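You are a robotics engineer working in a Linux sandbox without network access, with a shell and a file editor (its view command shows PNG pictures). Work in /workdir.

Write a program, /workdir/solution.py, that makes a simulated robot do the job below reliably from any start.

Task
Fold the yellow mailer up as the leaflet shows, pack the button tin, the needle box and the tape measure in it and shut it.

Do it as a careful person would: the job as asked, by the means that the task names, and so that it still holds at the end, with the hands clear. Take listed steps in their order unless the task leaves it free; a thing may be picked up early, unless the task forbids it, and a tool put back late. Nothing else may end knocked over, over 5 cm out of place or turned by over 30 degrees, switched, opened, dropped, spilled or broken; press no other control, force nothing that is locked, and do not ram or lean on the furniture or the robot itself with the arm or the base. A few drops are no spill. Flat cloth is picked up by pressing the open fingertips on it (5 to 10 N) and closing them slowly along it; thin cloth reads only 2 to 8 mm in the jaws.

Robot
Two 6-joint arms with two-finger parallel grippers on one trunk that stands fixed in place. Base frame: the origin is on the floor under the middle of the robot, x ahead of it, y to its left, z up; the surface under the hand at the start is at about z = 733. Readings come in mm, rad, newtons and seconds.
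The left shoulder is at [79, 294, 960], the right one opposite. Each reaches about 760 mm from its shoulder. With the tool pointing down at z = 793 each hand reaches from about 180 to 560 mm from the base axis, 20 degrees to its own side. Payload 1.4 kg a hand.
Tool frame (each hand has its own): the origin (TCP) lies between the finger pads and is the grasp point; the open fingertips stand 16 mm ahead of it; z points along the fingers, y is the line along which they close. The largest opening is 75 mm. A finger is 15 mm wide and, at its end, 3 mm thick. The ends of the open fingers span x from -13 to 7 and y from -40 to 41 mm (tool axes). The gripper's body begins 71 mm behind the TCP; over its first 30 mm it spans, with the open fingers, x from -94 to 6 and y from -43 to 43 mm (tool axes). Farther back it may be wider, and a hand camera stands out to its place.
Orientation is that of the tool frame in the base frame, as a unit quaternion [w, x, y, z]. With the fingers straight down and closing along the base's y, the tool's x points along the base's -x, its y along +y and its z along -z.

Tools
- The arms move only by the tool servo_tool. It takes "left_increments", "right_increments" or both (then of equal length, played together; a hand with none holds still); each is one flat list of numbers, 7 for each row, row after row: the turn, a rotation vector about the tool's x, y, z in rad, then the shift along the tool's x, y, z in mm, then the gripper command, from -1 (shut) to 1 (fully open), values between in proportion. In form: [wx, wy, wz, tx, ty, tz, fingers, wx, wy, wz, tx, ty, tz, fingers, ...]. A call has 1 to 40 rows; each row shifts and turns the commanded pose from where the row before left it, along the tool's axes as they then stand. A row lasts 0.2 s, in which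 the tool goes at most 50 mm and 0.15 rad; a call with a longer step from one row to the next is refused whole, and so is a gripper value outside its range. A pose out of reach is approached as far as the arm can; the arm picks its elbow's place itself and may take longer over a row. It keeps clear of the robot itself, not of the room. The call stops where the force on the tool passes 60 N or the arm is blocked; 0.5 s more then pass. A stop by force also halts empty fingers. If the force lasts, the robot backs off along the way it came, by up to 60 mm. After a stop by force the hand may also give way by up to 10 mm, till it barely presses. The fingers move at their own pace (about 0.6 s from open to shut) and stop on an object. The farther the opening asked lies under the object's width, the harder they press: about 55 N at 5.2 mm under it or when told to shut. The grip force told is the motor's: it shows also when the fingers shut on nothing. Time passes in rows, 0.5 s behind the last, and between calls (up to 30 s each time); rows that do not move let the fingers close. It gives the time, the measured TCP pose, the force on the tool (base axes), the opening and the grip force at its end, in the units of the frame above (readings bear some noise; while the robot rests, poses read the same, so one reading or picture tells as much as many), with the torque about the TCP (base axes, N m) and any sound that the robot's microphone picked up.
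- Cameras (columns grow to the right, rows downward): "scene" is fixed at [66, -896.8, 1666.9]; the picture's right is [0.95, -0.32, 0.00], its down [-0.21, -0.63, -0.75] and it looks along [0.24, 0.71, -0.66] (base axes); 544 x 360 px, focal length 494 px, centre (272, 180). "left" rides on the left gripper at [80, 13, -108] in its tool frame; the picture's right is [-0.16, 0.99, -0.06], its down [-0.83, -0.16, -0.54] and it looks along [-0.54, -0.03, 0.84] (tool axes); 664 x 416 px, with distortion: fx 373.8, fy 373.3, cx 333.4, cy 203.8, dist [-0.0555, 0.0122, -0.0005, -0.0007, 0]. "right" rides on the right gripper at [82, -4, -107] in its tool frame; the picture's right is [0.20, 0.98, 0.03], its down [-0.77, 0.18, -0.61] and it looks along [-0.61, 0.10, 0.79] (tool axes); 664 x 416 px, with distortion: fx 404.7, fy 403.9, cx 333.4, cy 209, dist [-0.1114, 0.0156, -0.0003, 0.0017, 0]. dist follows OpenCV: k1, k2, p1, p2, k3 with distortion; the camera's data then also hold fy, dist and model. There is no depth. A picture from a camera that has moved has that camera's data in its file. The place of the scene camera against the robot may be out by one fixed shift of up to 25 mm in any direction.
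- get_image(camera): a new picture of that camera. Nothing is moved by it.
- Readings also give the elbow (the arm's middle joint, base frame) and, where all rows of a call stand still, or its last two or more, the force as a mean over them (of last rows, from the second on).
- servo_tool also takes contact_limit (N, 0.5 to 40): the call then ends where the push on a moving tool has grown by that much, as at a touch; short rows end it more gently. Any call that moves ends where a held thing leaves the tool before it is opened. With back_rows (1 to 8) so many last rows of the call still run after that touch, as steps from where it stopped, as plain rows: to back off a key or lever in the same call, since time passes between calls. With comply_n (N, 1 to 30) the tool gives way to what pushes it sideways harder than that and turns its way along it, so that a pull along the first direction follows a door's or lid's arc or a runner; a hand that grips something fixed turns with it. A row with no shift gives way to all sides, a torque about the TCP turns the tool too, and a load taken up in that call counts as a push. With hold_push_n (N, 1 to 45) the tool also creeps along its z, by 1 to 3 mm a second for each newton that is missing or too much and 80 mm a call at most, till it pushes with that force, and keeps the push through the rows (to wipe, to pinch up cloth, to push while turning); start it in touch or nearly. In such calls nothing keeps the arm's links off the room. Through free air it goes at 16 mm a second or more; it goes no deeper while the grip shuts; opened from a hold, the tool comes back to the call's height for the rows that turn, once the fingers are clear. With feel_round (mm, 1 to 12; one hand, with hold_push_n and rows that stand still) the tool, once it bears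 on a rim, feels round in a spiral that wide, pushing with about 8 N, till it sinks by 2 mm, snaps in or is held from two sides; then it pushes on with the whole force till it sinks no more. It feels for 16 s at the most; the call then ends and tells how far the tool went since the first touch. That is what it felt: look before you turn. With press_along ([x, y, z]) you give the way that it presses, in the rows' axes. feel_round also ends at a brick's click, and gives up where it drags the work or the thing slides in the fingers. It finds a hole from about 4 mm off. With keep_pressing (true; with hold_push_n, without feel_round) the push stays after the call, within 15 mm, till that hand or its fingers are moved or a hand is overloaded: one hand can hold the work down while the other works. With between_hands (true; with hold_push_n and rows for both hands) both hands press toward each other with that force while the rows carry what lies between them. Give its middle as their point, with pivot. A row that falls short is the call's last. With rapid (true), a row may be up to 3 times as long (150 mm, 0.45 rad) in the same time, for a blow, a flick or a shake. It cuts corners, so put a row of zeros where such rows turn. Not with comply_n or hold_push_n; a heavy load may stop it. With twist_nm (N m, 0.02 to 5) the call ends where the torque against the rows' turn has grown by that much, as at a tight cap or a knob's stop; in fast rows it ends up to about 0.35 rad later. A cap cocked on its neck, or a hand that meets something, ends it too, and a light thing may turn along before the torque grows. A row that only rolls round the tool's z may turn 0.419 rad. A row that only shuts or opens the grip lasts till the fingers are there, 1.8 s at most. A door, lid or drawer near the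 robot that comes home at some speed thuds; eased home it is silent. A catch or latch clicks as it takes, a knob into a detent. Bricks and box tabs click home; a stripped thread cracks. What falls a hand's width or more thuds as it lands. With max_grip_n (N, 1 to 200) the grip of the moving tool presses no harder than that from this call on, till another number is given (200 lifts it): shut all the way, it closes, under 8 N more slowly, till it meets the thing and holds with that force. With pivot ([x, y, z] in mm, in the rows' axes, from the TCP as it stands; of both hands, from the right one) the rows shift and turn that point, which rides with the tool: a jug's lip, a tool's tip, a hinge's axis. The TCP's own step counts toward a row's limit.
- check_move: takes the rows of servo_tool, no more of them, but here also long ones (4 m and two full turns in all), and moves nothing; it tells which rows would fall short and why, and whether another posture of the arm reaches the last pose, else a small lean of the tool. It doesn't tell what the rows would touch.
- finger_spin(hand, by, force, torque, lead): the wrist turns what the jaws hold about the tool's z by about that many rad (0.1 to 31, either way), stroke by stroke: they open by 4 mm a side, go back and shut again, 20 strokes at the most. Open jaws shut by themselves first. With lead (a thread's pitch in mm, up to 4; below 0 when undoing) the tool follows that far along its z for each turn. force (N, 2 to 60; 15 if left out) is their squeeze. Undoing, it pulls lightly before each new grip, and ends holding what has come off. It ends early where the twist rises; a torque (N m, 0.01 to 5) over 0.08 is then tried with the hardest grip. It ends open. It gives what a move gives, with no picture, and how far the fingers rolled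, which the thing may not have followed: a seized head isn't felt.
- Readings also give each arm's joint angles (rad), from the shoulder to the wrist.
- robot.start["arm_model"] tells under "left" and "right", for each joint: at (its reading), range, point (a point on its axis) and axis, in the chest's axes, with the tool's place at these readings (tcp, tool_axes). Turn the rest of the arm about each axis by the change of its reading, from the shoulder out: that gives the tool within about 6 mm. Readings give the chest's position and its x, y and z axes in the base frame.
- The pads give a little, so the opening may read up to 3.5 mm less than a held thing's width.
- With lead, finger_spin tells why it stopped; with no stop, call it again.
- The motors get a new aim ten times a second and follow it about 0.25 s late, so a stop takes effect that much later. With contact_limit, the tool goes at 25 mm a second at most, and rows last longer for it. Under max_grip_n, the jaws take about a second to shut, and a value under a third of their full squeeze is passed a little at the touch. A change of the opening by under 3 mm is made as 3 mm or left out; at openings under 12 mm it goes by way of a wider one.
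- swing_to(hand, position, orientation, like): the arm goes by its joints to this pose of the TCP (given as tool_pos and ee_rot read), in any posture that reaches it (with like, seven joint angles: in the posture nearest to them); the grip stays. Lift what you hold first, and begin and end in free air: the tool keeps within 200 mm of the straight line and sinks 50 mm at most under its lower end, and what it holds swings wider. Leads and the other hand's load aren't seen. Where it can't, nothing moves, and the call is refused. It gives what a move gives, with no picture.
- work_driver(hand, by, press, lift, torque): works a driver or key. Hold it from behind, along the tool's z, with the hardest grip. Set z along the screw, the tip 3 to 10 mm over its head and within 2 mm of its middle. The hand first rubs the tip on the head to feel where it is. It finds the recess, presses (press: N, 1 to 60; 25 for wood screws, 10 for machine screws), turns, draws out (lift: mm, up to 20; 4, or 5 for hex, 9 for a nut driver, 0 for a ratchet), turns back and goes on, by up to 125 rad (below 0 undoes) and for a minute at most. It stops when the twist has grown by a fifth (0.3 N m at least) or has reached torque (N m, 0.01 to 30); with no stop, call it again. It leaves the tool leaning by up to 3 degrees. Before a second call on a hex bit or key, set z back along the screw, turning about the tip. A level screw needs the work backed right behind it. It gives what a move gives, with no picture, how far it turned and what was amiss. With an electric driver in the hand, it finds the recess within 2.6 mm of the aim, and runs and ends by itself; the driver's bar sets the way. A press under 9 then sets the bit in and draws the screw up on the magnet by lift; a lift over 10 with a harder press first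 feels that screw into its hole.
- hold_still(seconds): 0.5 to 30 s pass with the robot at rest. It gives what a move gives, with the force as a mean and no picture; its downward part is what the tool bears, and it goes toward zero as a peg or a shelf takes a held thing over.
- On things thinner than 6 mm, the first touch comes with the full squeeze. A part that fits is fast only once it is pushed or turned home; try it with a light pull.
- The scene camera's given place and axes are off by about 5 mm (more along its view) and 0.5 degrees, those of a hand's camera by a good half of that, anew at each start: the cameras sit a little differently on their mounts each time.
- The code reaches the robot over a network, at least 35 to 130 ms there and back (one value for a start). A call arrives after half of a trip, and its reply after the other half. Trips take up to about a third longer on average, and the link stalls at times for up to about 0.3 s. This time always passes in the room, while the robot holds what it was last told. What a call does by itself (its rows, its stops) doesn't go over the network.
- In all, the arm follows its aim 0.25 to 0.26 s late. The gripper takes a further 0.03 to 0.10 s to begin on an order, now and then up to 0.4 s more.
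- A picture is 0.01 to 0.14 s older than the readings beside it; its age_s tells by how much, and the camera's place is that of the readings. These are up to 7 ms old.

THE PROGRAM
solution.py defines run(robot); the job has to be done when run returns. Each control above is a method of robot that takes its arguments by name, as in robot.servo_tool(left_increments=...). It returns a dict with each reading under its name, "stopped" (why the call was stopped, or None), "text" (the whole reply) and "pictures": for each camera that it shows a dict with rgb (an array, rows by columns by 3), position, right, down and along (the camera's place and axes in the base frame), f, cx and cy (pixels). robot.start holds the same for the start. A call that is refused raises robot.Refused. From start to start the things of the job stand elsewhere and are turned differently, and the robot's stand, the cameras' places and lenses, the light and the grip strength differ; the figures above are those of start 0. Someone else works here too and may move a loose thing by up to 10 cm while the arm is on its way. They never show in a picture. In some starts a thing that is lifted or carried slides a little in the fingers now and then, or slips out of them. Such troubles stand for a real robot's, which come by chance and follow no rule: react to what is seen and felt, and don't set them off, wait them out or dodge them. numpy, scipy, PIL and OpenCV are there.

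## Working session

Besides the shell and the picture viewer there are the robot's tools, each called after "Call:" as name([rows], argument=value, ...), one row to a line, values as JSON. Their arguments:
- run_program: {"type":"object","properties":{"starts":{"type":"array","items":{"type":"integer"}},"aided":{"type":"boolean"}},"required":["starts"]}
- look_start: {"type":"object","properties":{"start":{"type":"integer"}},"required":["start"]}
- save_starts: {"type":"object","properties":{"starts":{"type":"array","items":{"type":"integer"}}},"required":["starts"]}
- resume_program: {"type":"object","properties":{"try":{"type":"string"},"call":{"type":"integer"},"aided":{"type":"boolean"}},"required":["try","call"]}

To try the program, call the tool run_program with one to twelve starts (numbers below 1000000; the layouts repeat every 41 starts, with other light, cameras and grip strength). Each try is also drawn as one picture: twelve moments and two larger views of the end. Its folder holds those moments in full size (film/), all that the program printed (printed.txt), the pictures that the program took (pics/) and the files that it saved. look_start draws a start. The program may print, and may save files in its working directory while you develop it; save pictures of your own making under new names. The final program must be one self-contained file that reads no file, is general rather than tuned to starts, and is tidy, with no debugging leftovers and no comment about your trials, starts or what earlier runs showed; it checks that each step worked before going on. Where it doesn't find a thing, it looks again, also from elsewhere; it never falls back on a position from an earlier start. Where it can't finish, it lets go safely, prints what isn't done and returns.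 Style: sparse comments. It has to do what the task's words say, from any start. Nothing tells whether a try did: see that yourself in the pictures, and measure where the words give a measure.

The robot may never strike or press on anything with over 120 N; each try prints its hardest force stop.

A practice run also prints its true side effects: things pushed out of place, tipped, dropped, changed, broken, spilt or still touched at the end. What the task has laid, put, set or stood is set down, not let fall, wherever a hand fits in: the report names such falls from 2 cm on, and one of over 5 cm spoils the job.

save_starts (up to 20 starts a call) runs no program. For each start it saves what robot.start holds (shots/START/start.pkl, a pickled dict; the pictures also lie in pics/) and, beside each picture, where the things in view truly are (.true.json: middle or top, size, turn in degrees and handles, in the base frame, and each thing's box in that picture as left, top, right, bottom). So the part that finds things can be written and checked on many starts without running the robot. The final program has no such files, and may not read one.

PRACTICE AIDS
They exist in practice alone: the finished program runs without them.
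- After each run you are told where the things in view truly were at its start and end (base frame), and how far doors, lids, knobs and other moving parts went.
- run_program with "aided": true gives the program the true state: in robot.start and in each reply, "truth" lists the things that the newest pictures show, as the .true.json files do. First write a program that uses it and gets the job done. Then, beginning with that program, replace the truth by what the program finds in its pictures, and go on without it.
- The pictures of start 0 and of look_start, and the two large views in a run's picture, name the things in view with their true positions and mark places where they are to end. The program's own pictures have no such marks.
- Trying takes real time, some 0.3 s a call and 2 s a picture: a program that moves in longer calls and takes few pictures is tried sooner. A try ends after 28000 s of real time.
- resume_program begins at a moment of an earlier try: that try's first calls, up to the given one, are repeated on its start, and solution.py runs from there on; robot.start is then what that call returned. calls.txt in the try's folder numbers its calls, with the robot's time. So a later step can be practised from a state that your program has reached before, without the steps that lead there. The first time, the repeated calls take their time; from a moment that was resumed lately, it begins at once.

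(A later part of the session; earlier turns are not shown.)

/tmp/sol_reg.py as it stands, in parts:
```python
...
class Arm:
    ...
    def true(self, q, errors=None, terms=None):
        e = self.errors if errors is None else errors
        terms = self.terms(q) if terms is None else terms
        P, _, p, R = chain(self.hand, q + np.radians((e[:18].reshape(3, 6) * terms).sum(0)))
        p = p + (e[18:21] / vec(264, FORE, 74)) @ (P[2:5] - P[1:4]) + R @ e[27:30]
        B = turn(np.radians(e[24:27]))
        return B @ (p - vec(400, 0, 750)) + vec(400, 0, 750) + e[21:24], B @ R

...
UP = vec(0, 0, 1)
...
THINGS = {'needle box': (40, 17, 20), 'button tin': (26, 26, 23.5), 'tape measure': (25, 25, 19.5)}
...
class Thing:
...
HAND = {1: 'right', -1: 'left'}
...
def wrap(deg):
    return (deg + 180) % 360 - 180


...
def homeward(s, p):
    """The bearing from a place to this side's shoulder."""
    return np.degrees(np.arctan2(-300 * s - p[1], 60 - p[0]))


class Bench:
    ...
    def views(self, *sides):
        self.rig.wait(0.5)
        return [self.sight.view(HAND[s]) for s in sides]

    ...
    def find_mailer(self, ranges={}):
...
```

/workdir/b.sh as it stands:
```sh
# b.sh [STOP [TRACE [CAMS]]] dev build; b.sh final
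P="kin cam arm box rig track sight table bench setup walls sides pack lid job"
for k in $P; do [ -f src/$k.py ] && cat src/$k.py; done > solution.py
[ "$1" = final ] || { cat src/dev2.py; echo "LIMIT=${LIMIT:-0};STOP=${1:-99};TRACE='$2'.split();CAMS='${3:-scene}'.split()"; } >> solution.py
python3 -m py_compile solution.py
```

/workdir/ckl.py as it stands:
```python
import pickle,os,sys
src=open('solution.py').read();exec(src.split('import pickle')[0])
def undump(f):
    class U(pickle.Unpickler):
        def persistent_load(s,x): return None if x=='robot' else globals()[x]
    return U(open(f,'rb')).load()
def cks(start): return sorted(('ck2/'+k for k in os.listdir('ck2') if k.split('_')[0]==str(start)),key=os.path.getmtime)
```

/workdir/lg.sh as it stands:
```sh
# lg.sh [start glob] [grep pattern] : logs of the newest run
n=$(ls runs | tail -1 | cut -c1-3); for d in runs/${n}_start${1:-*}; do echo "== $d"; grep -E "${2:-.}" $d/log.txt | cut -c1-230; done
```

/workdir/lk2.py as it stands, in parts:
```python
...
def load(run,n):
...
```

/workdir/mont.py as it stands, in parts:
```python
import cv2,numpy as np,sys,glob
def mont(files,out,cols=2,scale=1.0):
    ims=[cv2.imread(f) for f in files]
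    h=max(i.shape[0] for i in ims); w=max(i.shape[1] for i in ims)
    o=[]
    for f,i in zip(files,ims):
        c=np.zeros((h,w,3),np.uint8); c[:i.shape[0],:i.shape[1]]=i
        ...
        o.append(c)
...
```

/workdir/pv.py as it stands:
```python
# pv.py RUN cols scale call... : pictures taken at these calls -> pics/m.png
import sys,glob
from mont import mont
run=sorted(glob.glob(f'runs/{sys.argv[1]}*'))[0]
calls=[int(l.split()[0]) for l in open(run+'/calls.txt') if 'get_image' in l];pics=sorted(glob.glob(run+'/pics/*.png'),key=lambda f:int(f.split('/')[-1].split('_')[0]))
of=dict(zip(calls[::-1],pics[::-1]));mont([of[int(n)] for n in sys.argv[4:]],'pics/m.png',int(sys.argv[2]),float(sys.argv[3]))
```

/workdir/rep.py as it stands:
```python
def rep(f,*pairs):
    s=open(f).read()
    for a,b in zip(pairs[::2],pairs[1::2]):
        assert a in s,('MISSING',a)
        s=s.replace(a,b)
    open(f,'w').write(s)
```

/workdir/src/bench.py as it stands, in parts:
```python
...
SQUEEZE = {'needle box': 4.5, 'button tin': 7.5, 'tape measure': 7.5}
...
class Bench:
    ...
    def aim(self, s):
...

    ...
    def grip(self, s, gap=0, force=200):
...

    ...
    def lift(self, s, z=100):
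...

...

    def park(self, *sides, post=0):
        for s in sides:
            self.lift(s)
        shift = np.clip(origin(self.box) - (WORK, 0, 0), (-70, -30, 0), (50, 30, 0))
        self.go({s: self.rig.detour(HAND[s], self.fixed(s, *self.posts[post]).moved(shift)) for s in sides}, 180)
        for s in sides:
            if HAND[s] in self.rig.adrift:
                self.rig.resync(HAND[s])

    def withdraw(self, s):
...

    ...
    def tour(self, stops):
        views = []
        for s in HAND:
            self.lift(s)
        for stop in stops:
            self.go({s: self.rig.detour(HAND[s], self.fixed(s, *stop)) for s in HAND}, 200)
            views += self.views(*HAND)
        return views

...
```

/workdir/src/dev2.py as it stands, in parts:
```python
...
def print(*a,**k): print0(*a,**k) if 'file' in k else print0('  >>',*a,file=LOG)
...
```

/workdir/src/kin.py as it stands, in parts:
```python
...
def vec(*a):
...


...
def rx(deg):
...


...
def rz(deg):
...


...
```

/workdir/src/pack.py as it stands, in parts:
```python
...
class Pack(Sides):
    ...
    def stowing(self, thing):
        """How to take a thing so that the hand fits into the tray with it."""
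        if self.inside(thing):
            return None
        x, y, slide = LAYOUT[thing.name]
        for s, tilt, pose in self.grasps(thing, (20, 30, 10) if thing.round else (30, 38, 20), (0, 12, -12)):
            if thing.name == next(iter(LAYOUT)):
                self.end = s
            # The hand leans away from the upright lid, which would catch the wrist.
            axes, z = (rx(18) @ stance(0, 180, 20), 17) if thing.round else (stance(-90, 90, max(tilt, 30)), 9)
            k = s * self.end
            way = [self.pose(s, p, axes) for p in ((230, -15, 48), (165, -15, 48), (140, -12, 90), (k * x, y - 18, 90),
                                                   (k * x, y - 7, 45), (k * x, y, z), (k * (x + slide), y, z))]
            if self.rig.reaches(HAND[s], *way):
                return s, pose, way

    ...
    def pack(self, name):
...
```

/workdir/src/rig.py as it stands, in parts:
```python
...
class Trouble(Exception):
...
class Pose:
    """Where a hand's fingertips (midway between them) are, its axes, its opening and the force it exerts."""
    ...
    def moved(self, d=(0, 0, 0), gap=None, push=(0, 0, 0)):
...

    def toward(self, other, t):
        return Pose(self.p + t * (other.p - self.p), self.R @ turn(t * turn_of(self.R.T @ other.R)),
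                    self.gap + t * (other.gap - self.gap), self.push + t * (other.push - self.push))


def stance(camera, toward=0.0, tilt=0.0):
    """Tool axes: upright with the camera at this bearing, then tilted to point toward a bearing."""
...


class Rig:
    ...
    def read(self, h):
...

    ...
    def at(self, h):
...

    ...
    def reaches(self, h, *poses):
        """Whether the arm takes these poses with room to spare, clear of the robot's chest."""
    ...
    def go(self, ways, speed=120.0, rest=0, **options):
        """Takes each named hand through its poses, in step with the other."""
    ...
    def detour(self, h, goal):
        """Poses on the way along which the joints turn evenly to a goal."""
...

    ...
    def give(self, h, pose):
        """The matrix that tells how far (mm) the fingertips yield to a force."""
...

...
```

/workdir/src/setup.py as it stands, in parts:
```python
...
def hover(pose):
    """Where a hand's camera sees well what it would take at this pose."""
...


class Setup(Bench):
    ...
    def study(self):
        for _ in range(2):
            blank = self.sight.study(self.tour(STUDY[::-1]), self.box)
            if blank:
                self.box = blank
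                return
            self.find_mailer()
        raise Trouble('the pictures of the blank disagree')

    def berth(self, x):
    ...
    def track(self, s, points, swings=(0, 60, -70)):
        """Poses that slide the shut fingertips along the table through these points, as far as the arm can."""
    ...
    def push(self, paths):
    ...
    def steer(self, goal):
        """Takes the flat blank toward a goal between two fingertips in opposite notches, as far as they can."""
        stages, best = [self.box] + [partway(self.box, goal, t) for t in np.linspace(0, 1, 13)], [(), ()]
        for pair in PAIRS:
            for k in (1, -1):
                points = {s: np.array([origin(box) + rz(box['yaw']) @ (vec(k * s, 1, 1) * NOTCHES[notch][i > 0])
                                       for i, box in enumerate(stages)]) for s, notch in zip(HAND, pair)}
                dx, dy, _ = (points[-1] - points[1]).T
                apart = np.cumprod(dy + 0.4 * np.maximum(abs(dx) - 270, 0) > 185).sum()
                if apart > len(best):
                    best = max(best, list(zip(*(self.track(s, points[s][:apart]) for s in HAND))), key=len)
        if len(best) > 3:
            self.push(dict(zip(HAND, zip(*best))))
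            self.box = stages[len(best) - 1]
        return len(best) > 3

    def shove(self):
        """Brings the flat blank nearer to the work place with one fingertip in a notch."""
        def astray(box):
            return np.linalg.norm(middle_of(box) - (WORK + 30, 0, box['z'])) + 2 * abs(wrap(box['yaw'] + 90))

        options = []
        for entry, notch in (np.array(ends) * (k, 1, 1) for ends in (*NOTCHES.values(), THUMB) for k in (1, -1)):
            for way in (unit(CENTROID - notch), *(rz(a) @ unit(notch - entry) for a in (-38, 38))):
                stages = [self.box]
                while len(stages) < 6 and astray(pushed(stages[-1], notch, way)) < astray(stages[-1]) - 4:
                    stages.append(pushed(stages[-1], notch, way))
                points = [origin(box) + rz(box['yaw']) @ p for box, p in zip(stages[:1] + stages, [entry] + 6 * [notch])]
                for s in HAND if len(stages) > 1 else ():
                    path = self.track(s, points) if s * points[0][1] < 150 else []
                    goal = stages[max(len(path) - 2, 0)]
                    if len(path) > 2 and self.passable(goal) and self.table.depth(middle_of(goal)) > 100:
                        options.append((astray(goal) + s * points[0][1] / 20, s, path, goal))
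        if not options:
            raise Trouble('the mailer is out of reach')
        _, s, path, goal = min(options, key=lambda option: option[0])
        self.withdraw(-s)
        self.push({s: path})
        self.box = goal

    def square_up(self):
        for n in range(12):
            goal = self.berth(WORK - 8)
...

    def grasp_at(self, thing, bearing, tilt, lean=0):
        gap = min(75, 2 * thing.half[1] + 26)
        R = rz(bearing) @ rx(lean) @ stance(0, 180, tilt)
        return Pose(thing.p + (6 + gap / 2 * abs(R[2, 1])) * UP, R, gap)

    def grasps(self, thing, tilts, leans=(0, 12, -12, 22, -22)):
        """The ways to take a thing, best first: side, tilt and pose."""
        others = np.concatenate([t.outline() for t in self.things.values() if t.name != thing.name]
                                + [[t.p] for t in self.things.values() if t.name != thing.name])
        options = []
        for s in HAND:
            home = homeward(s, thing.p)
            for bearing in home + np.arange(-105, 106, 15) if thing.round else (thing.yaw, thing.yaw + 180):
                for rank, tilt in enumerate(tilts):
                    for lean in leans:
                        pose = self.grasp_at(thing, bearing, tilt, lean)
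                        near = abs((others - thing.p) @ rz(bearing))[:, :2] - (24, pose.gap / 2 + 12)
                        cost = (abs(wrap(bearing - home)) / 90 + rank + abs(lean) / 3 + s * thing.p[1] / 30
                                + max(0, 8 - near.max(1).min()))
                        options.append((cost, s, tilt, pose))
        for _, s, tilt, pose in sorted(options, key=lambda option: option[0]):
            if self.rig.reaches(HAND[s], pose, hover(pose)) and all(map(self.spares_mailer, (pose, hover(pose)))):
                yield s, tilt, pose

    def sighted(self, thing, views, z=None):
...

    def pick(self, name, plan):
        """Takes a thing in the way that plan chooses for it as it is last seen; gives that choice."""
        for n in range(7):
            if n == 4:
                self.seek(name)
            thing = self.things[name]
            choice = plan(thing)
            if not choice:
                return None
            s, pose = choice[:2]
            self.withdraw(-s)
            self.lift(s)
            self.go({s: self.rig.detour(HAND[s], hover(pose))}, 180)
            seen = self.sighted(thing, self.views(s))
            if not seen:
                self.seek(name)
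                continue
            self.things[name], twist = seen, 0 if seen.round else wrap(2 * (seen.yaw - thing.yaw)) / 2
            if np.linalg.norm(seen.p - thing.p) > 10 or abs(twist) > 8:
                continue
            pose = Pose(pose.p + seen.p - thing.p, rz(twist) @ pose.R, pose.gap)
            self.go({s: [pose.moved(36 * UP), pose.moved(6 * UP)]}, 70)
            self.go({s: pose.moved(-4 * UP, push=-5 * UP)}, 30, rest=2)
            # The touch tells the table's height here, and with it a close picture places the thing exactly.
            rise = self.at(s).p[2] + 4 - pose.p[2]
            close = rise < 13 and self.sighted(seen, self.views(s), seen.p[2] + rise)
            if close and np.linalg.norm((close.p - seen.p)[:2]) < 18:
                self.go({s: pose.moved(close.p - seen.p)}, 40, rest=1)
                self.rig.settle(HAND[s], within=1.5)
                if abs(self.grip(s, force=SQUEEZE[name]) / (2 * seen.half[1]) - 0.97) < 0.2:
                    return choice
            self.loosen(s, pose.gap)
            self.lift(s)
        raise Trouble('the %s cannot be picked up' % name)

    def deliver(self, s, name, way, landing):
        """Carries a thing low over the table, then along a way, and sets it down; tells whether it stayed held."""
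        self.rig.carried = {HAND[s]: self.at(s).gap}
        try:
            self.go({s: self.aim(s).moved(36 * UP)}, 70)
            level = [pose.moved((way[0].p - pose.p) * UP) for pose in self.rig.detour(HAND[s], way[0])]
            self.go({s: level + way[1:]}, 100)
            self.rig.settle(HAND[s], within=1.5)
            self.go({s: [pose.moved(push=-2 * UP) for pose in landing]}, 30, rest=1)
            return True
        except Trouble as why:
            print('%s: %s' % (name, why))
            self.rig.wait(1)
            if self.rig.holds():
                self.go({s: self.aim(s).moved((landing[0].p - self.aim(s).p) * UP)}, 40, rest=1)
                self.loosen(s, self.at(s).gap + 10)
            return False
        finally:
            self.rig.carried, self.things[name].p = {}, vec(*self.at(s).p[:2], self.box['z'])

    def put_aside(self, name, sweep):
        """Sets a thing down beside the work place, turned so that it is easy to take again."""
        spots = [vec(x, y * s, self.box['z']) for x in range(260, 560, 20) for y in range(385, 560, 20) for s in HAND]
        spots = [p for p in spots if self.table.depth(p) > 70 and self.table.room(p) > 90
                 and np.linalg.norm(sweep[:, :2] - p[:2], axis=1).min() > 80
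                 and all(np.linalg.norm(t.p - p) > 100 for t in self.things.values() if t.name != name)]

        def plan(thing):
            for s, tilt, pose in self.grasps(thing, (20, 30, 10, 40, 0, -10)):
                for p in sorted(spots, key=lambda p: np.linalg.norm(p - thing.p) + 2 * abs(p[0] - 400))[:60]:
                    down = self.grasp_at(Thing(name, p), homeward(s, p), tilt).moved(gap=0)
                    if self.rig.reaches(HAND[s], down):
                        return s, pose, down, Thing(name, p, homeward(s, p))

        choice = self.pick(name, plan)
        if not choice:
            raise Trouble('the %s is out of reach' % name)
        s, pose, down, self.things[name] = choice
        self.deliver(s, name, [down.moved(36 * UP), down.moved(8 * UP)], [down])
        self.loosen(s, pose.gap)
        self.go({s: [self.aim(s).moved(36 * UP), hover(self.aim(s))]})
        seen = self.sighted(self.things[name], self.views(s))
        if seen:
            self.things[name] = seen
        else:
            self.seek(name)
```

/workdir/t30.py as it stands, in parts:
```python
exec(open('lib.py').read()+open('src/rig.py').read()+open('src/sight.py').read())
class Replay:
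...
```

View /workdir/runs/117_start36/film.png

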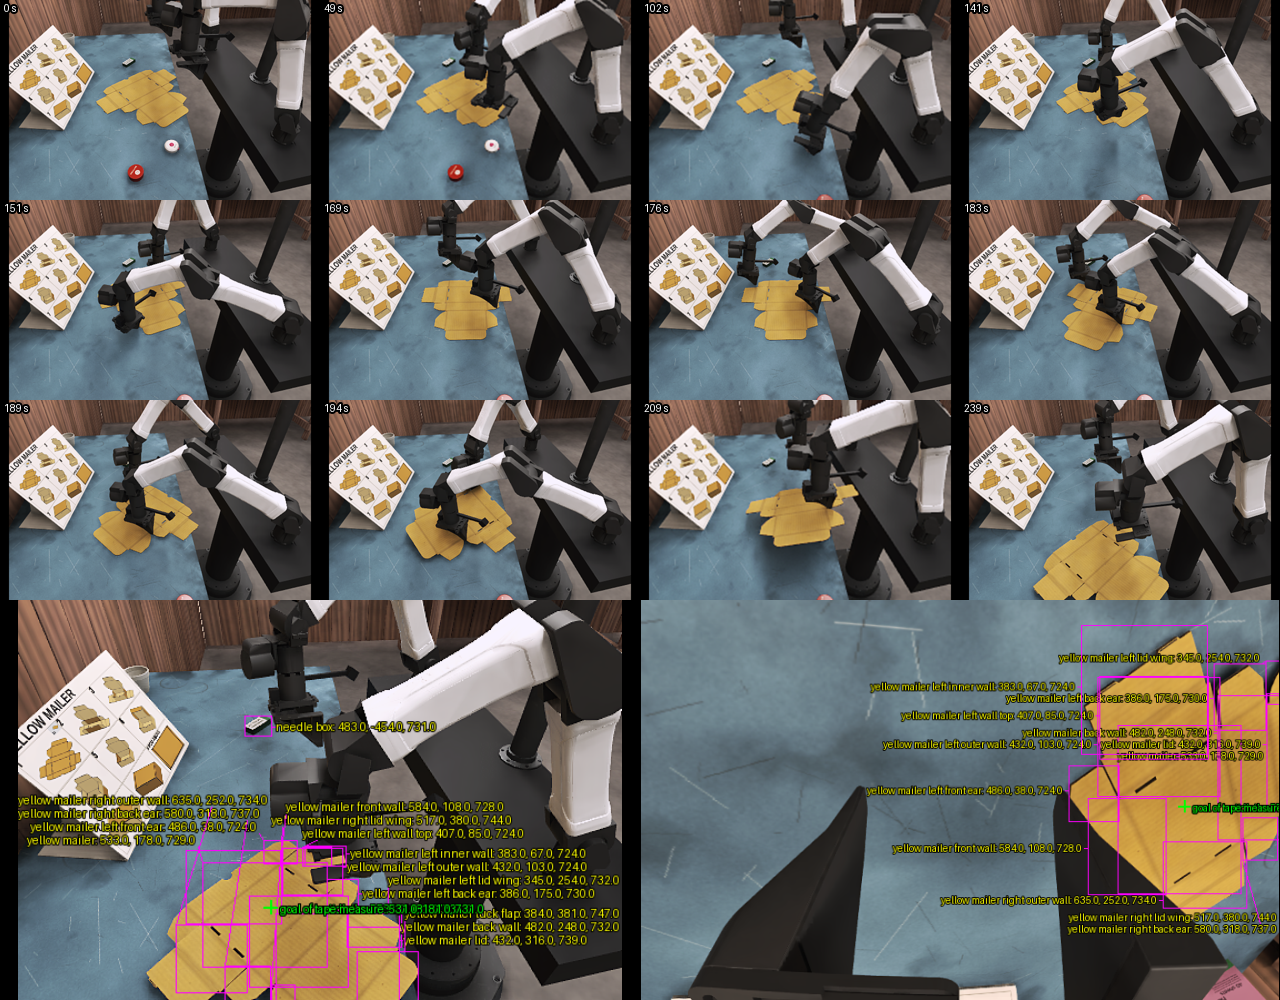

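```bash
cd /workdir && python3 - <<'E'
from rep import rep
rep('src/setup.py',"""                apart = np.cumprod(dy + 0.4 * np.maximum(abs(dx) - 270, 0) > 185).sum()
                if apart > len(best):
                    best = max(best, list(zip(*(self.track(s, points[s][:apart]) for s in HAND))), key=len)
""","""                free = dy + 0.4 * np.maximum(abs(dx) - 270, 0) > 185
                # A fingertip that twists far in the narrow notch by a wing jams there.
                for s in (s for s, notch in zip(HAND, pair) if notch == 'wing'):
                    twist = homeward(s, points[s].T) - [box['yaw'] for box in stages]
                    free &= abs(wrap(twist - twist[1])) < 36
                count = np.cumprod(free).sum()
                if count > len(best):
                    best = max(best, list(zip(*(self.track(s, points[s][:count]) for s in HAND))), key=len)
""",
"""            self.find_mailer()
        raise Trouble('the pictures of the blank disagree')
""","""            self.find_mailer()
        print('the close pictures of the blank disagree; going by the first survey')
""")
E
LIMIT=95 sh b.sh -1 +pick "right scene"; time python3 sq.py 1 $(seq 0 40)
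```

```text
0:S 1:S 2:SS 3:S 4:S 5:SS 6:S 7:SSSS 8:S 9:S 10:S 11:S 12:p(435,66,176)SS 13:S 14:S 15:S 16:SS 17:S 18:S 19:SS 20:S 21:S 22:SS 23:S 24:S 25:SS 26:S 27:S 28:S 29:S 30:S 31:S 32:S 33:SS 34:S 35:SSSS 36:SSS 37:S 38:S 39:S 40:SS 
real	0m6.780s
user	0m6.748s
sys	0m0.086s
```

Call:
resume_program(try="116_start24", call=98, aided=true)

```text
start 24: the program ran to its end; ended at 188 s after 97 calls; force stops 0; side effects: none; picture: runs/118_start24/film.png
truly, at the start (base frame, mm): yellow mailer middle [481.0, 20.0, 725.0], turned -135.0 degrees; button tin middle [678.0, 237.0, 736.0], turned 68.0 degrees; yellow mailer inside top [484.0, 17.0, 727.0], turned -135.0 degrees; needle box middle [512.0, 388.0, 734.0], turned 97.0 degrees; tape measure middle [700.0, -249.0, 733.0], turned 133.0 degrees; yellow mailer right inner wall middle [350.0, -114.0, 725.0], turned to 0.0 degrees (shut 90.0, open 0.0); yellow mailer right wall top middle [371.0, -92.0, 725.0], turned to 0.0 degrees (shut 90.0, open 0.0); yellow mailer right outer wall middle [393.0, -70.0, 725.0], turned to -0.0 degrees (shut 90.0, open 0.0); yellow mailer right front ear middle [336.0, -7.0, 725.0], turned to -0.0 degrees (shut 90.0, open 0.0); yellow mailer front wall middle [420.0, 80.0, 725.0], turned to 0.0 degrees (shut 90.0, open 0.0); yellow mailer left front ear middle [505.0, 166.0, 725.0], turned to -0.0 degrees (shut 90.0, open 0.0); yellow mailer right back ear middle [457.0, -126.0, 725.0], turned to 0.0 degrees (shut 90.0, open 0.0); yellow mailer left outer wall middle [570.0, 109.0, 725.0], turned to -0.0 degrees (shut 90.0, open 0.0); yellow mailer back wall middle [543.0, -41.0, 725.0], turned to -0.0 degrees (shut 90.0, open 0.0); yellow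 mailer right lid wing middle [529.0, -178.0, 725.0], turned to 0.0 degrees (shut 90.0, open 0.0); yellow mailer left wall top middle [591.0, 131.0, 725.0], turned to 0.0 degrees (shut 90.0, open 0.0)
truly, at the end (base frame, mm): yellow mailer middle [481.0, 20.0, 725.0], turned -135.0 degrees; button tin middle [435.0, 456.0, 736.0], turned 98.0 degrees; yellow mailer inside top [484.0, 17.0, 727.0], turned -135.0 degrees; needle box middle [512.0, 388.0, 734.0], turned 97.0 degrees; tape measure middle [708.0, -249.0, 733.0], turned 136.0 degrees; yellow mailer tuck flap middle [661.0, -158.0, 725.0], turned to -0.0 degrees (shut 90.0, open 0.0); yellow mailer right lid wing middle [529.0, -178.0, 725.0], turned to 0.0 degrees (shut 90.0, open 0.0); yellow mailer lid middle [603.0, -101.0, 725.0], turned to -0.0 degrees (shut 90.0, open 0.0); yellow mailer back wall middle [543.0, -41.0, 725.0], turned to -0.0 degrees (shut 90.0, open 0.0); yellow mailer right back ear middle [457.0, -126.0, 725.0], turned to 0.0 degrees (shut 90.0, open 0.0); yellow mailer left front ear middle [505.0, 166.0, 725.0], turned to -0.0 degrees (shut 90.0, open 0.0); yellow mailer right outer wall middle [393.0, -70.0, 725.0], turned to -0.0 degrees (shut 90.0, open 0.0); yellow mailer front wall middle [420.0, 80.0, 725.0], turned to 0.0 degrees (shut 90.0, open 0.0); yellow mailer right wall top middle [371.0, -92.0, 725.0], turned to 0.0 degrees (shut 90.0, open 0.0); yellow mailer right inner wall middle [350.0, -114.0, 725.0], turned to 0.0 degrees (shut 90.0, open 0.0); leaflet middle [891.0, 42.0, 857.0], turned -92.0 degrees
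truly, parts that move: yellow mailer right inner wall turns from 90 (shut) to 0 (open) degrees: 0 at the start, 0 to 0 on the way, 0 at the end; yellow mailer right wall top turns from 90 (shut) to 0 (open) degrees: 0 at the start, 0 to 0 on the way, 0 at the end; yellow mailer right outer wall turns from 90 (shut) to 0 (open) degrees: -0 at the start, -0 to -0 on the way, -0 at the end; yellow mailer right front ear turns from 90 (shut) to 0 (open) degrees: -0 at the start, -0 to -0 on the way, -0 at the end; yellow mailer front wall turns from 90 (shut) to 0 (open) degrees: 0 at the start, 0 to 0 on the way, 0 at the end; yellow mailer left front ear turns from 90 (shut) to 0 (open) degrees: -0 at the start, -0 to -0 on the way, -0 at the end; yellow mailer right back ear turns from 90 (shut) to 0 (open) degrees: 0 at the start, 0 to 0 on the way, 0 at the end; yellow mailer left outer wall turns from 90 (shut) to 0 (open) degrees: -0 at the start, -0 to -0 on the way, -0 at the end
```

```bash
cd /workdir && sh lg.sh 24 | tail -22 | cut -c1-150
```

```text
 122   button tin (660,252,723) seen (669,254,723,-1) true(675,249,736,68,0)
 125  126s   pick+21.0: T(481,20,725,-135) err(0,0,0)
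 128  128s   pick+21.1: T(481,20,725,-135) err(0,0,0)
 131  129s   pick+22.0: T(481,20,725,-135) err(0,0,0) l e(2,-2,3) P(0,0,-5) g75
 133   button tin (669,254,723) seen (669,254,726,-1) true(675,249,736,68,0)
 136  132s   pick+27.0: T(481,20,725,-135) err(0,0,0)
 141  137s   grip 50.9: T(481,20,725,-135) err(0,0,0)
 154   button tin (425,466,723) seen (423,464,723,0) true(432,468,736,98,0)
 159  161s   pick+12.0: T(481,20,725,-135) err(0,0,0)
 162  162s   pick+12.1: T(481,20,725,-135) err(0,0,0)
 165  164s   pick+12.2: T(481,20,725,-135) err(0,0,0)
 168  165s   pick+12.3: T(481,20,725,-135) err(0,0,0)
 170   tape measure (696,-228,723) seen (705,-226,723,-4) true(697,-237,733,133,0)
 173  169s   pick+21.0: T(481,20,725,-135) err(0,0,0)
 176  170s   pick+21.1: T(481,20,725,-135) err(0,0,0)
 179  172s   pick+22.0: T(481,20,725,-135) err(0,0,0) r e(3,-1,7) P(0,0,-5) g75
 181   tape measure (705,-226,723) seen (690,-230,730,3) true(697,-237,733,133,0)
 184  174s   pick+27.0: T(481,20,725,-135) err(0,0,0) r e(2,-2,-7) P(0,0,0) g75
 189  183s   grip 0.0: T(481,20,725,-135) err(0,0,0) r e(-1,1,8) P(0,0,0) g0
LIMIT
 195  187s end: box(478,32,-133) err(0,0,0) r e(-2,1,-85) P(0,0,0) g75
real 80s
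```

```bash
cd /workdir && sed -n '855,927p' runs/116_start24/calls.txt | awk '{printf "%s %s %s; ", $1,$2,substr($4,1,3)}'; python3 pv.py 116_start24 3 0.6 870 871 874 878 882 886 890 897 901 2>&1 | tail -1
```

```text
855 1271.8 ser; 856 1273.2 ser; 857 1274.3 hol; 858 1274.4 get; 859 1275.8 ser; 860 1276.6 ser; 861 1277.4 ser; 862 1278.2 ser; 863 1284.0 ser; 864 1285.3 ser; 865 1287.3 ser; 866 1288.7 ser; 867 1290.1 ser; 868 1291.5 ser; 869 1294.5 ser; 870 1295.5 hol; 871 1295.6 get; 872 1295.8 get; 873 1299.4 ser; 874 1300.5 hol; 875 1300.5 get; 876 1300.6 get; 877 1303.3 ser; 878 1304.3 hol; 879 1304.4 get; 880 1304.5 get; 881 1309.2 ser; 882 1310.2 hol; 883 1310.3 get; 884 1310.4 get; 885 1313.4 ser; 886 1314.5 hol; 887 1314.6 get; 888 1314.7 get; 889 1316.5 ser; 890 1317.6 hol; 891 1317.6 get; 892 1317.8 get; 893 1322.5 ser; 894 1324.5 ser; 895 1327.5 ser; 896 1328.6 hol; 897 1328.7 get; 898 1331.5 ser; 899 1333.0 ser; 900 1334.0 hol; 901 1334.1 get; 902 1335.6 ser; 903 1336.5 ser; 904 1337.3 ser; 905 1338.1 ser; 906 1338.9 ser; 907 1344.7 ser; 908 1346.0 ser; 909 1347.8 ser; 910 1349.2 ser; 911 1350.6 ser; 912 1352.0 ser; 913 1353.5 ser; 914 1354.5 ser; 915 1355.7 ser; 916 1357.3 ser; 917 1358.5 ser; 918 1360.1 ser; 919 1363.3 ser; 920 1365.0 ser; 921 1365.8 ser; 922 1366.6 ser; 923 1367.4 ser; 924 1368.4 hol; 925 1368.5 get; 926 1368.6 get; 927 1373.1 ser; KeyError: 870
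```

```bash
cd /workdir && python3 pv.py 116_start24 3 0.6 871 875 879 883 887 891 892 897 925 2>&1 | tail -1
```

```text
(no output)
```

View /workdir/pics/m.png

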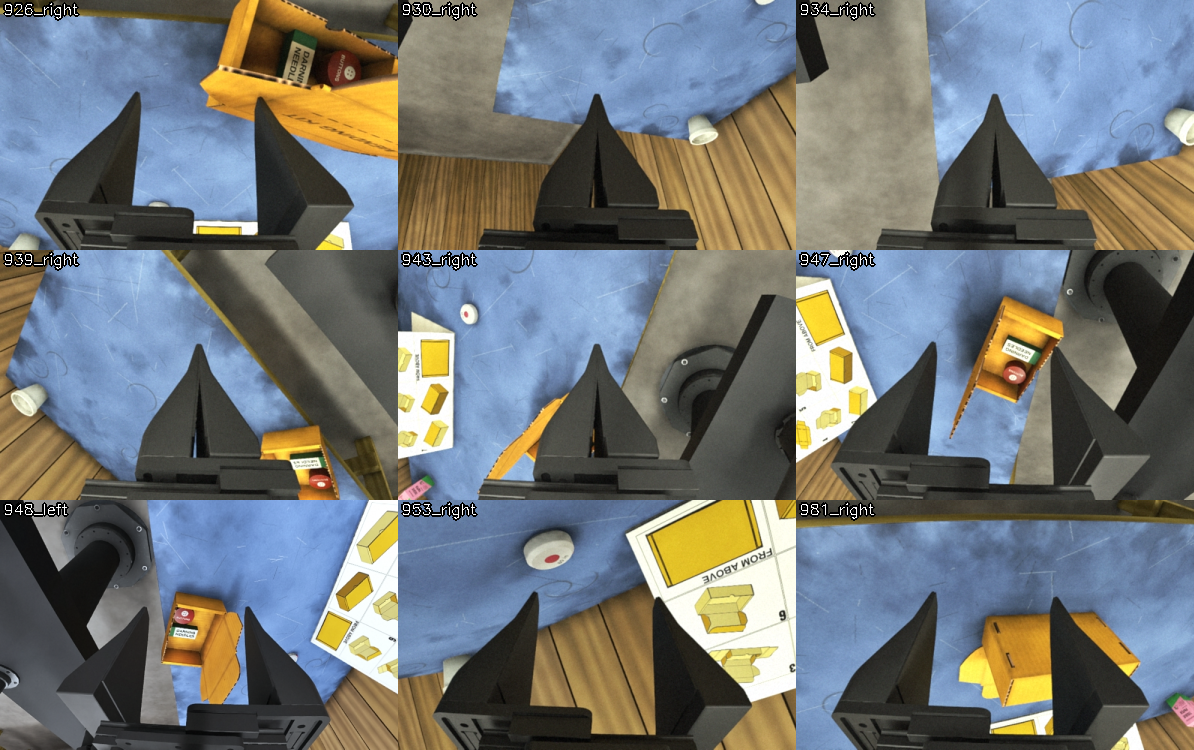

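```bash
cd /workdir && python3 - <<'E'
from rep import rep
rep('src/rig.py',"""    def toward(self, other, t):
""","""    def lowest(self):
        return self.p[2] - abs(self.R[2, :2]) @ (6, self.gap / 2)

    def toward(self, other, t):
""")
rep('src/bench.py',"""    def park(self, *sides, post=0):
        for s in sides:
            self.lift(s)
""","""    def come_round(self, s):
        \"\"\"Lifts a hand; from far behind the upright lid, it also comes back by the side.\"\"\"
        self.lift(s)
        if self.box['back'] > 45 and self.aim(s).p[0] > self.box['x'] + 150:
            self.withdraw(s)

    def park(self, *sides, post=0):
        for s in sides:
            self.come_round(s)
""","""        views = []
        for s in HAND:
            self.lift(s)
""","""        views = []
        for s in HAND:
            self.come_round(s)
""")
rep('src/setup.py',"""    def grasp_at(self, thing, bearing, tilt, lean=0):
        gap = min(75, 2 * thing.half[1] + 26)
        R = rz(bearing) @ rx(lean) @ stance(0, 180, tilt)
        return Pose(thing.p + (6 + gap / 2 * abs(R[2, 1])) * UP, R, gap)

    def grasps(self, thing, tilts, leans=(0, 12, -12, 22, -22)):
""","""    def grasp_at(self, thing, bearing, tilt, lean=0, skew=0):
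        gap = min(75, 2 * thing.half[1] + 26 + abs(skew))
        R = rz(bearing + skew) @ rx(lean) @ stance(0, 180, tilt)
        deeper = max(0, tilt - 25) / 4
        return Pose(thing.p + rz(bearing + skew) @ vec(-deeper, 0, 6 + gap / 2 * abs(R[2, 1])), R, gap)

    def grasps(self, thing, tilts, skews=()):
""","""        options = []
        for s in HAND:
            home = homeward(s, thing.p)
""","""        options, slants = [], [(0, 0), (12, 0), (-12, 0), *((0, skew) for skew in skews if not thing.round)]
        for s in HAND:
            home = homeward(s, thing.p)
""","""                    for lean in leans:
                        pose = self.grasp_at(thing, bearing, tilt, lean)
                        near = abs((others - thing.p) @ rz(bearing))[:, :2] - (24, pose.gap / 2 + 12)
                        cost = (abs(wrap(bearing - home)) / 90 + rank + abs(lean) / 3 + s * thing.p[1] / 30
                                + max(0, 8 - near.max(1).min()))
""","""                    for lean, skew in slants:
                        pose = self.grasp_at(thing, bearing, tilt, lean, skew)
                        near = abs((others - thing.p) @ rz(bearing + skew))[:, :2] - (24, pose.gap / 2 + 12)
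                        cost = (abs(wrap(bearing - home)) / 90 + rank + abs(lean) / 3 + abs(skew) / 4
                                + s * thing.p[1] / 30 + max(0, 8 - near.max(1).min()))
""","""            self.withdraw(-s)
            self.lift(s)
            self.go({s: self.rig.detour(HAND[s], hover(pose))}, 180)
""","""            self.withdraw(-s)
            self.lift(s)
            if abs(pose.p[0] - self.aim(s).p[0]) > 220:
                self.withdraw(s)
            self.go({s: self.rig.detour(HAND[s], hover(pose))}, 180)
""","rise = self.at(s).p[2] + 4 - pose.p[2]","rise = self.at(s).lowest() - seen.p[2]",
"if abs(self.grip(s, force=SQUEEZE[name]) / (2 * seen.half[1]) - 0.97) < 0.2:","if 1.55 * seen.half[1] < self.grip(s, force=SQUEEZE[name]) < pose.gap - 14:",
"self.rig.carried = {HAND[s]: self.at(s).gap}","self.rig.carried = {HAND[s]: 2 * self.things[name].half[1]}",
"self.grasps(thing, (20, 30, 10, 40, 0, -10))","self.grasps(thing, (20, 30, 10, 40, 0, -10), (15, -15, 28, -28, 40, -40))")
rep('src/pack.py',"else (30, 38, 20), (0, 12, -12)):","else (30, 38, 20)):")
E
LIMIT=1400 sh b.sh 99
cat > t2.py <<'E'
exec(open('ckl.py').read())
import json,glob
I=lambda v:'('+','.join('%d'%x for x in v)+')'
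j=undump(cks(25)[-1])[0];j.box.update(x=0,y=0)
j.spares_mailer=lambda p:True
for n in range(41):
    T={}
    for f in glob.glob('shots/%d/pics/*.true.json'%n): T.update({t['name']:t for t in json.load(open(f))['things']})
    j.things={k:Thing(k,vec(*T[k]['centre'][:2],j.box['z']),T[k]['yaw']) for k in THINGS if k in T}
    for k,t in j.things.items():
        r=np.hypot(t.p[0]-60,abs(t.p[1])-300)
        g=next(j.grasps(t,(20, 30, 10, 40, 0, -10), (15, -15, 28, -28, 40, -40)),None) if len(j.things)>1 else 0
        if r>590 or g is None or g and k=='needle box' and g[2].gap>61: print(n,k,I([*t.p[:2],t.yaw]),'r%d'%r,g and (g[0],g[1],'gap%d'%g[2].gap,'bear%d'%np.degrees(np.arctan2(*g[2].R[1::-1,0]))))
for x,y in((620,80),(645,82),(670,100),(690,150),(710,250),(730,250)):
    o=[]
    for yaw in range(0,180,15):
        t=Thing('needle box',vec(x,y,j.box['z']),yaw);g=next(j.grasps(t,(20, 30, 10, 40, 0, -10), (15, -15, 28, -28, 40, -40)),None)
        o.append('--' if not g else '%d/%d'%(g[1],wrap(2*(np.degrees(np.arctan2(*g[2].R[1::-1,1]))+90-yaw))/2))
    print(x,y,'r%d'%np.hypot(x-60,y-300),*o)
E
python3 t2.py
```

```text
7 needle box (584,292,-95) r524 (-1, 20, 'gap75', 'bear-110')
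7 button tin (671,-401,-22) r619 (1, 40, 'gap75', 'bear170')
8 tape measure (679,-266,151) r619 (1, 40, 'gap75', 'bear-176')
13 button tin (678,-290,-78) r618 (1, 40, 'gap75', 'bear-179')
23 button tin (665,235,-115) r608 (-1, 30, 'gap75', 'bear173')
24 button tin (678,237,68) r621 (-1, 40, 'gap75', 'bear174')
24 tape measure (700,-249,133) r642 (1, 40, 'gap75', 'bear-175')
25 needle box (650,72,-107) r632 None
26 button tin (641,183,-126) r592 (-1, 30, 'gap75', 'bear168')
28 needle box (650,-39,59) r645 (1, 40, 'gap60', 'bear-111')
31 tape measure (667,-408,61) r616 (1, 40, 'gap75', 'bear169')
33 needle box (654,234,177) r597 (-1, 30, 'gap60', 'bear177')
620 80 r601 30/0 40/0 40/0 30/0 40/-40 40/40 40/0 30/0 40/0 30/0 30/0 30/0
645 82 r624 40/0 40/0 40/-15 40/-28 -- -- 40/40 40/14 40/0 40/0 40/0 40/0
670 100 r641 40/0 40/-15 40/0 40/-40 -- -- -- 40/40 40/0 40/15 40/0 40/0
690 150 r647 40/0 40/-15 40/0 40/-40 -- -- -- -- 40/0 40/15 40/0 40/0
710 250 r651 40/0 40/-15 40/0 40/-40 -- -- -- -- -- 40/0 40/14 40/0
730 250 r671 -- -- -- -- -- -- -- -- -- -- -- --
```

```bash
cd /workdir && python3 - <<'E'
from rep import rep
rep('src/setup.py',"abs(lean) / 3 + abs(skew) / 4","abs(lean) / 3 + abs(skew) / 2",
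"(15, -15, 28, -28, 40, -40)","(15, -15, 25, -25)",
"""    def pick(self, name, plan):
""","""    def inspect(self, s, thing, pose):
        \"\"\"Brings a hand over the pose at which it would take a thing; gives the thing as it is seen from there.\"\"\"
        self.withdraw(-s)
        self.lift(s)
        if abs(pose.p[0] - self.aim(s).p[0]) > 220:
            self.withdraw(s)
        self.go({s: self.rig.detour(HAND[s], hover(pose))}, 180)
        return self.sighted(thing, self.views(s))

    def pick(self, name, plan):
""","""            self.withdraw(-s)
            self.lift(s)
            if abs(pose.p[0] - self.aim(s).p[0]) > 220:
                self.withdraw(s)
            self.go({s: self.rig.detour(HAND[s], hover(pose))}, 180)
            seen = self.sighted(thing, self.views(s))
""","""            seen = self.inspect(s, thing, pose)
""","""    def put_aside(self, name, sweep):
""","""    def swivel(self, s, thing):
        \"\"\"Turns a long thing that lies crosswise at arm's length by pushing its farther end.\"\"\"
        inward = rz(homeward(s, thing.p))[:, 0]
        along, across = (-np.sign(axis @ inward) * axis for axis in rz(thing.yaw).T[:2])
        path = self.track(s, [thing.p + (55 * c - 18) * along + 55 * n * across for c, n in map(cs, range(-50, 30, 12))])
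        if thing.round or len(path) < 5:
            raise Trouble('the %s is out of reach' % thing.name)
        self.push({s: path})
        thing.p, thing.yaw = thing.p + 10 * across, thing.yaw + 45 * np.cross(along, across)[2]

    def put_aside(self, name, sweep):
""","""        if not choice:
            raise Trouble('the %s is out of reach' % name)
        s, pose, down""","""        if not choice:
            thing = self.things[name]
            s = 1 if thing.p[1] < 0 else -1
            thing = self.things[name] = self.inspect(s, thing, self.grasp_at(thing, homeward(s, thing.p), 40)) or thing
            return plan(thing) or self.swivel(s, thing)
        s, pose, down""")
E
LIMIT=1400 sh b.sh 99
cat > t2.py <<'E'
exec(open('ckl.py').read())
I=lambda v:'('+','.join('%d'%x for x in v)+')'
j=undump(cks(25)[-1])[0];j.box.update(x=0,y=0)
j.spares_mailer=lambda p:True
j.push=lambda p:print(*[I([*q.p[:2],np.degrees(np.arccos(-q.R[2,2]))]) for q in list(p.values())[0]],end=' ')
for x,y,yaw in((645,82,73),(645,82,60),(650,-39,-75),(690,150,80),(700,-250,90)):
    t=Thing('needle box',vec(x,y,j.box['z']),yaw)
    try: j.swivel(1 if y<0 else -1,t)
    except Trouble as e: print(e)
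    g=next(j.grasps(t,(20, 30, 10, 40, 0, -10), (15, -15, 25, -25)),None);print(I([*t.p[:2],t.yaw]),g and (g[1],g[2].gap))
E
python3 t2.py
```

```text
the needle box is out of reach
(645,82,73) None
the needle box is out of reach
(645,82,60) None
the needle box is out of reach
(650,-39,-75) None
(645,140,35) (652,130,35) (660,123,35) (670,117,42) (681,113,42) (693,112,42) (704,113,49) (699,148,125) None
the needle box is out of reach
(700,-250,90) None
```

```bash
cd /workdir && cat > t3.py <<'E'
exec(open('ckl.py').read())
np.set_printoptions(precision=2,suppress=True)
j=undump(cks(25)[-1])[0]
for p in((620,40),(650,50),(680,50)):
  p=vec(*p,j.box['z']);h=homeward(-1,p)
  for tilt in(35,42,49):
    q=Pose(p+4*UP,stance(h,h+180,tilt));M=rz(h+180);G=M.T@j.rig.give('left',q)@M
    print(p,tilt,j.rig.reaches('left',q),j.rig.reaches('left',q.moved(40*UP)),G[0,0].round(2),G[2])
E
python3 t3.py
```

```text
[620.    40.   727.54] 35 True True 6.88 [ 5.84 -0.13  7.84]
[620.    40.   727.54] 42 True True 6.35 [ 6.32 -0.11  8.62]
[620.    40.   727.54] 49 True True 5.66 [ 6.55 -0.09  9.42]
[650.    50.   727.54] 35 False False 6.56 [ 5.75 -0.13  8.32]
[650.    50.   727.54] 42 True True 6.14 [ 6.32 -0.11  9.11]
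[650.    50.   727.54] 49 True True 5.49 [ 6.58 -0.09  9.93]
[680.    50.   727.54] 35 False False 6.27 [ 5.57 -0.13  8.49]
[680.    50.   727.54] 42 False False 5.78 [ 6.21 -0.11  9.73]
[680.    50.   727.54] 49 True True 5.25 [ 6.57 -0.09 10.56]
```

```bash
cd /workdir && python3 - <<'E'
from rep import rep
rep('src/setup.py',"""        inward = rz(homeward(s, thing.p))[:, 0]
        along, across = (-np.sign(axis @ inward) * axis for axis in rz(thing.yaw).T[:2])
        path = self.track(s, [thing.p + (55 * c - 18) * along + 55 * n * across for c, n in map(cs, range(-50, 30, 12))])
""","""        home = homeward(s, thing.p)
        along, across = (-np.sign(axis @ rz(home)[:, 0]) * axis for axis in rz(thing.yaw).T[:2])
        path = [Pose(thing.p + (52 * c - 18) * along + 52 * n * across + 4 * UP, stance(home, home + 180, 42))
                for c, n in map(cs, range(-50, 30, 12))]
        path = [pose for pose in path if self.rig.reaches(HAND[s], pose)]
""")
E
LIMIT=1400 sh b.sh 99; python3 t2.py; cat src/sides.py
```

```text
(602,78,42) (607,69,42) (614,61,42) (623,54,42) (633,50,42) (643,47,42) (654,47,42) (654,79,118) (40, 60.0)
(618,115,42) (628,117,42) (639,118,42) (650,116,42) (660,112,42) (669,106,42) (676,98,42) (653,77,15) (40, 60.0)
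(607,-34,42) (613,-25,42) (620,-17,42) (629,-10,42) (639,-6,42) (650,-4,42) (659,-36,-120) None
(648,141,42) (654,132,42) (662,125,42) (671,120,42) (682,116,42) (693,115,42) (699,148,125) None
(660,-234,42) (667,-227,42) (677,-221,42) (687,-217,42) (698,-216,42) (709,-216,42) (710,-250,45) None


ROLL = ' outer', ' top', ' inner'


def rolled(wall, curl, r):
    """A point on the outside of the right inner wall, and that wall's axes."""
    R, t = fold({'right outer': wall, 'right top': 0.8 * curl, 'right inner': 0.2 * curl})['right inner']
    return R @ vec(160.1 + r, -3, -1.5) + t, R


def astride(tilt):
    """Tool axes with the pads along the right wall, pointing in by this tilt and leaning away from the lid."""
    return ry(tilt) @ stance(-90, 90, 27)


class Sides(Walls):
    """Rolls the side walls over the ears and locks their tabs in the slots."""

    def braced(self, s, force):
        return self.aim(s).moved(push=self.way(s, -force, 0, -16))

    def prop_back(self, s):
        """Holds the mailer down by a back ear, with the back wall just short of upright to keep the lid clear."""
        pinch, hinge, goal = self.take_ear(s, 25, 27), (0, 59, 1.5), 88
        self.go({s: [self.swung(pinch, hinge, rx(a), (0, 0, -min(2 + a / 3, 9)))
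                     for a in np.linspace(0, goal - self.box['back'], 8)]}, 50)
        self.box['back'] = goal
        for _ in range(7):
            self.go({s: self.swung(self.aim(s), hinge, rx(1.2 * (goal - self.box['back'])), (0, 0, -16))}, rest=2)
            self.look([-s], {'back': (80, 92.5)})
            if abs(self.box['back'] - goal) < 0.8:
                break

    def clamp_side(self, s):
        def pinch(z, gap, force=0):
            return self.pose(s, (95, 0.45 * (25 - z), z), (-90, 90, 26), gap, push=(0, 0, -force))

        self.go({s: [pinch(85, 36), pinch(25, 36)]})
        if not 5 < self.grip(s) < 14:
            raise Trouble('the side wall is not in the fingers')
        self.go({s: pinch(25, 0, 16)})

    def raise_side(self, s):
        """Lifts the wall by its edge on the lower finger, and starts its curl."""
        def under(wall, curl, force=0.0):
            edge, R = rolled(wall, curl, 51.6)
            p = edge - ry(-max(45, wall + curl)) @ vec(16, 3, 0)
            return self.pose(s, p, astride(45), 44, (1, 0, 0), force * R[:, 2])

        wall, holding = self.box[HAND[s] + ' outer'], self.aim(-s)
        start = under(max(10, wall - 8), 0)
        if wall < 20:
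            # Tipping the whole blank a little lifts the flat wall's edge over the fingertip.
            self.go({-s: self.swung(holding, (-98 * s, 0, 0), ry(-5 * s), (0, 0, -10))})
        self.go({s: [start.moved(self.way(s, 30, 0, 70)), start.moved(self.way(s, 30, 0, 0)), start]})
        self.go({s: under(max(14, wall), 8, 0.5), -s: holding}, 50)
        self.go({s: [under(a, 18 + a / 11, 1 + a / 110) for a in np.linspace(max(25, wall), 90, 5)]}, 70)
        self.go({s: [under(90, 50, 3), under(90, 80, 3.6)], -s: self.braced(-s, 2)}, 50)
        self.rig.wait(5)
        self.go({s: [under(90, 50, 1), under(75, 32), under(55, 26), under(55, 26).moved(self.way(s, 45, 0, 35))],
                 -s: holding}, 70)
        self.box.update({HAND[s] + part: a for part, a in zip(ROLL, (52, 42, 3))})

    def roll_side(self, s):
        """The upper finger rolls the inner wall over while the lower one keeps the outer wall upright."""
        def upper(wall, curl, force=0.0):
            return self.pose(s, rolled(wall, curl, 13)[0] + 2 * UP, astride(52), 38, (-1, 0, 0), (-force, 0, 0))

        def lower(z, tilt, gap):
            return self.pose(s, (100, -3, z), astride(tilt), gap, (1, 0, 0), (-tilt / 20, 0, 0))

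        wall, top, inner = (self.box[HAND[s] + part] for part in ROLL)
        curl = np.clip(top + inner, 50, 80)
        start = upper(wall - 12, curl)
        self.go({s: [start.moved(self.way(s, 35, 0, 75)), start.moved(self.way(s, 35, 0, 15)), start]})
        self.go({s: [upper(a, curl, a / 36) for a in np.linspace(wall, 90, 4)],
                 -s: [self.braced(-s, force) for force in (0, 1, 2)]}, 50)
        way = [upper(90, a, 2.5) for a in np.arange(curl + 15, 80, 15)] + [lower(*step) for step in (
            (31, 52, 36), (28, 49, 35), (25, 42, 35), (22, 33, 35), (19, 22, 34), (16, 11, 32), (12, 0, 30))]
        self.rig.bear(HAND[s], [(pose, -UP) for pose in way], 4, 12, 40)
        down = self.at(s).p[2] < way[-1].p[2] + 10
        self.go({s: self.at(s).moved(gap=30), -s: self.braced(-s, 0)}, 40)
        if not down:
            self.grip(s, 50)
            self.go({s: upper(60, 30).moved(gap=50)}, 60)
        return down

    def lock_side(self, s):
        """Closes the doubled wall in small steps, so that its tabs come to rest over their slots and drop in."""
        def pinch(z, gap, force=0):
            return self.pose(s, (95, -3, z), astride(0), gap, push=(0, 0, -force))

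        clicks = self.rig.clicks
        self.go({s: pinch(11, 30)}, 40, rest=1)
        for gap in np.arange(12.5, 8, -0.7):
            self.grip(s, gap + 4)
            self.grip(s, gap)
            if self.rig.clicks > clicks:
                break
        else:
            self.grip(s, 14)
            self.go({s: pinch(19, 14)}, 40, rest=1)
            self.grip(s, force=10)
            self.go({s: pinch(19, 0, 22)}, rest=4)
            self.rig.wait(4)
        self.let_go(s, 35)

    def seat_side(self, s):
        def top(z, force=0):
            return self.pose(s, (92.5, -4, z), astride(0), push=(0, 0, -force))

        self.go({s: [top(75), top(63)]})
        self.rig.settle(HAND[s])
        with suppress(Trouble):
            self.go({s: [top(59, force) for force in np.repeat((6, 16, 26), (3, 3, 7))]})
        self.go({s: [top(59), top(90)]})

    def fold_side(self, s):
        creases, front = {HAND[s] + part: (0, 90) for part in ROLL}, {'front': (70, 100)}
        ear = HAND[s] + ' front ear'
        self.centre_tray({'back': (20, 95), **front, **({ear: (40, 120)} if self.box[HAND[s] + ' outer'] < 25 else {})})
        if self.box[ear] < 81:
            self.sweep_front_ear(s)
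            self.centre_tray({'back': (20, 95), **front})
        first = self.box[HAND[-s] + ' outer'] < 80
        resumed = first and self.box['back'] > 78
        if not first:
            self.clamp_side(-s)
        elif resumed:
            self.clamp_front(-s, 16)
        else:
            self.prop_back(-s)
        presses, home = 0, False
        for n in range(12):
            self.look([s], creases)
            wall, *curl = (self.box[name] for name in creases)
            if wall > 72 and sum(curl) > 135:
                self.box.update(dict.fromkeys([*creases, HAND[s] + ' back ear', HAND[s] + ' front ear'], 90))
                if home or presses == 5:
                    self.box['back'], self.rig.clicks = 90, 0
                    return self.let_go(-s, 36)
                # The tabs click a little before they are right home. Silent ones stand beside their slots.
                home = self.rig.clicks >= 2
                self.look([s], front)
                if home or presses % 2 == 0:
                    self.seat_side(s)
                else:
                    self.go({s: self.pose(s, (93, -3, 85), astride(0), 34)})
                    self.lock_side(s)
                presses += 1
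            elif resumed or (wall < 25 and n > 1):
                break
            elif wall < 25 or sum(curl) < 12:
                self.raise_side(s)
            elif self.roll_side(s):
                self.lock_side(s)
                presses = 0
            self.park(s)
        raise Trouble('the %s side wall does not lock' % HAND[s])
```

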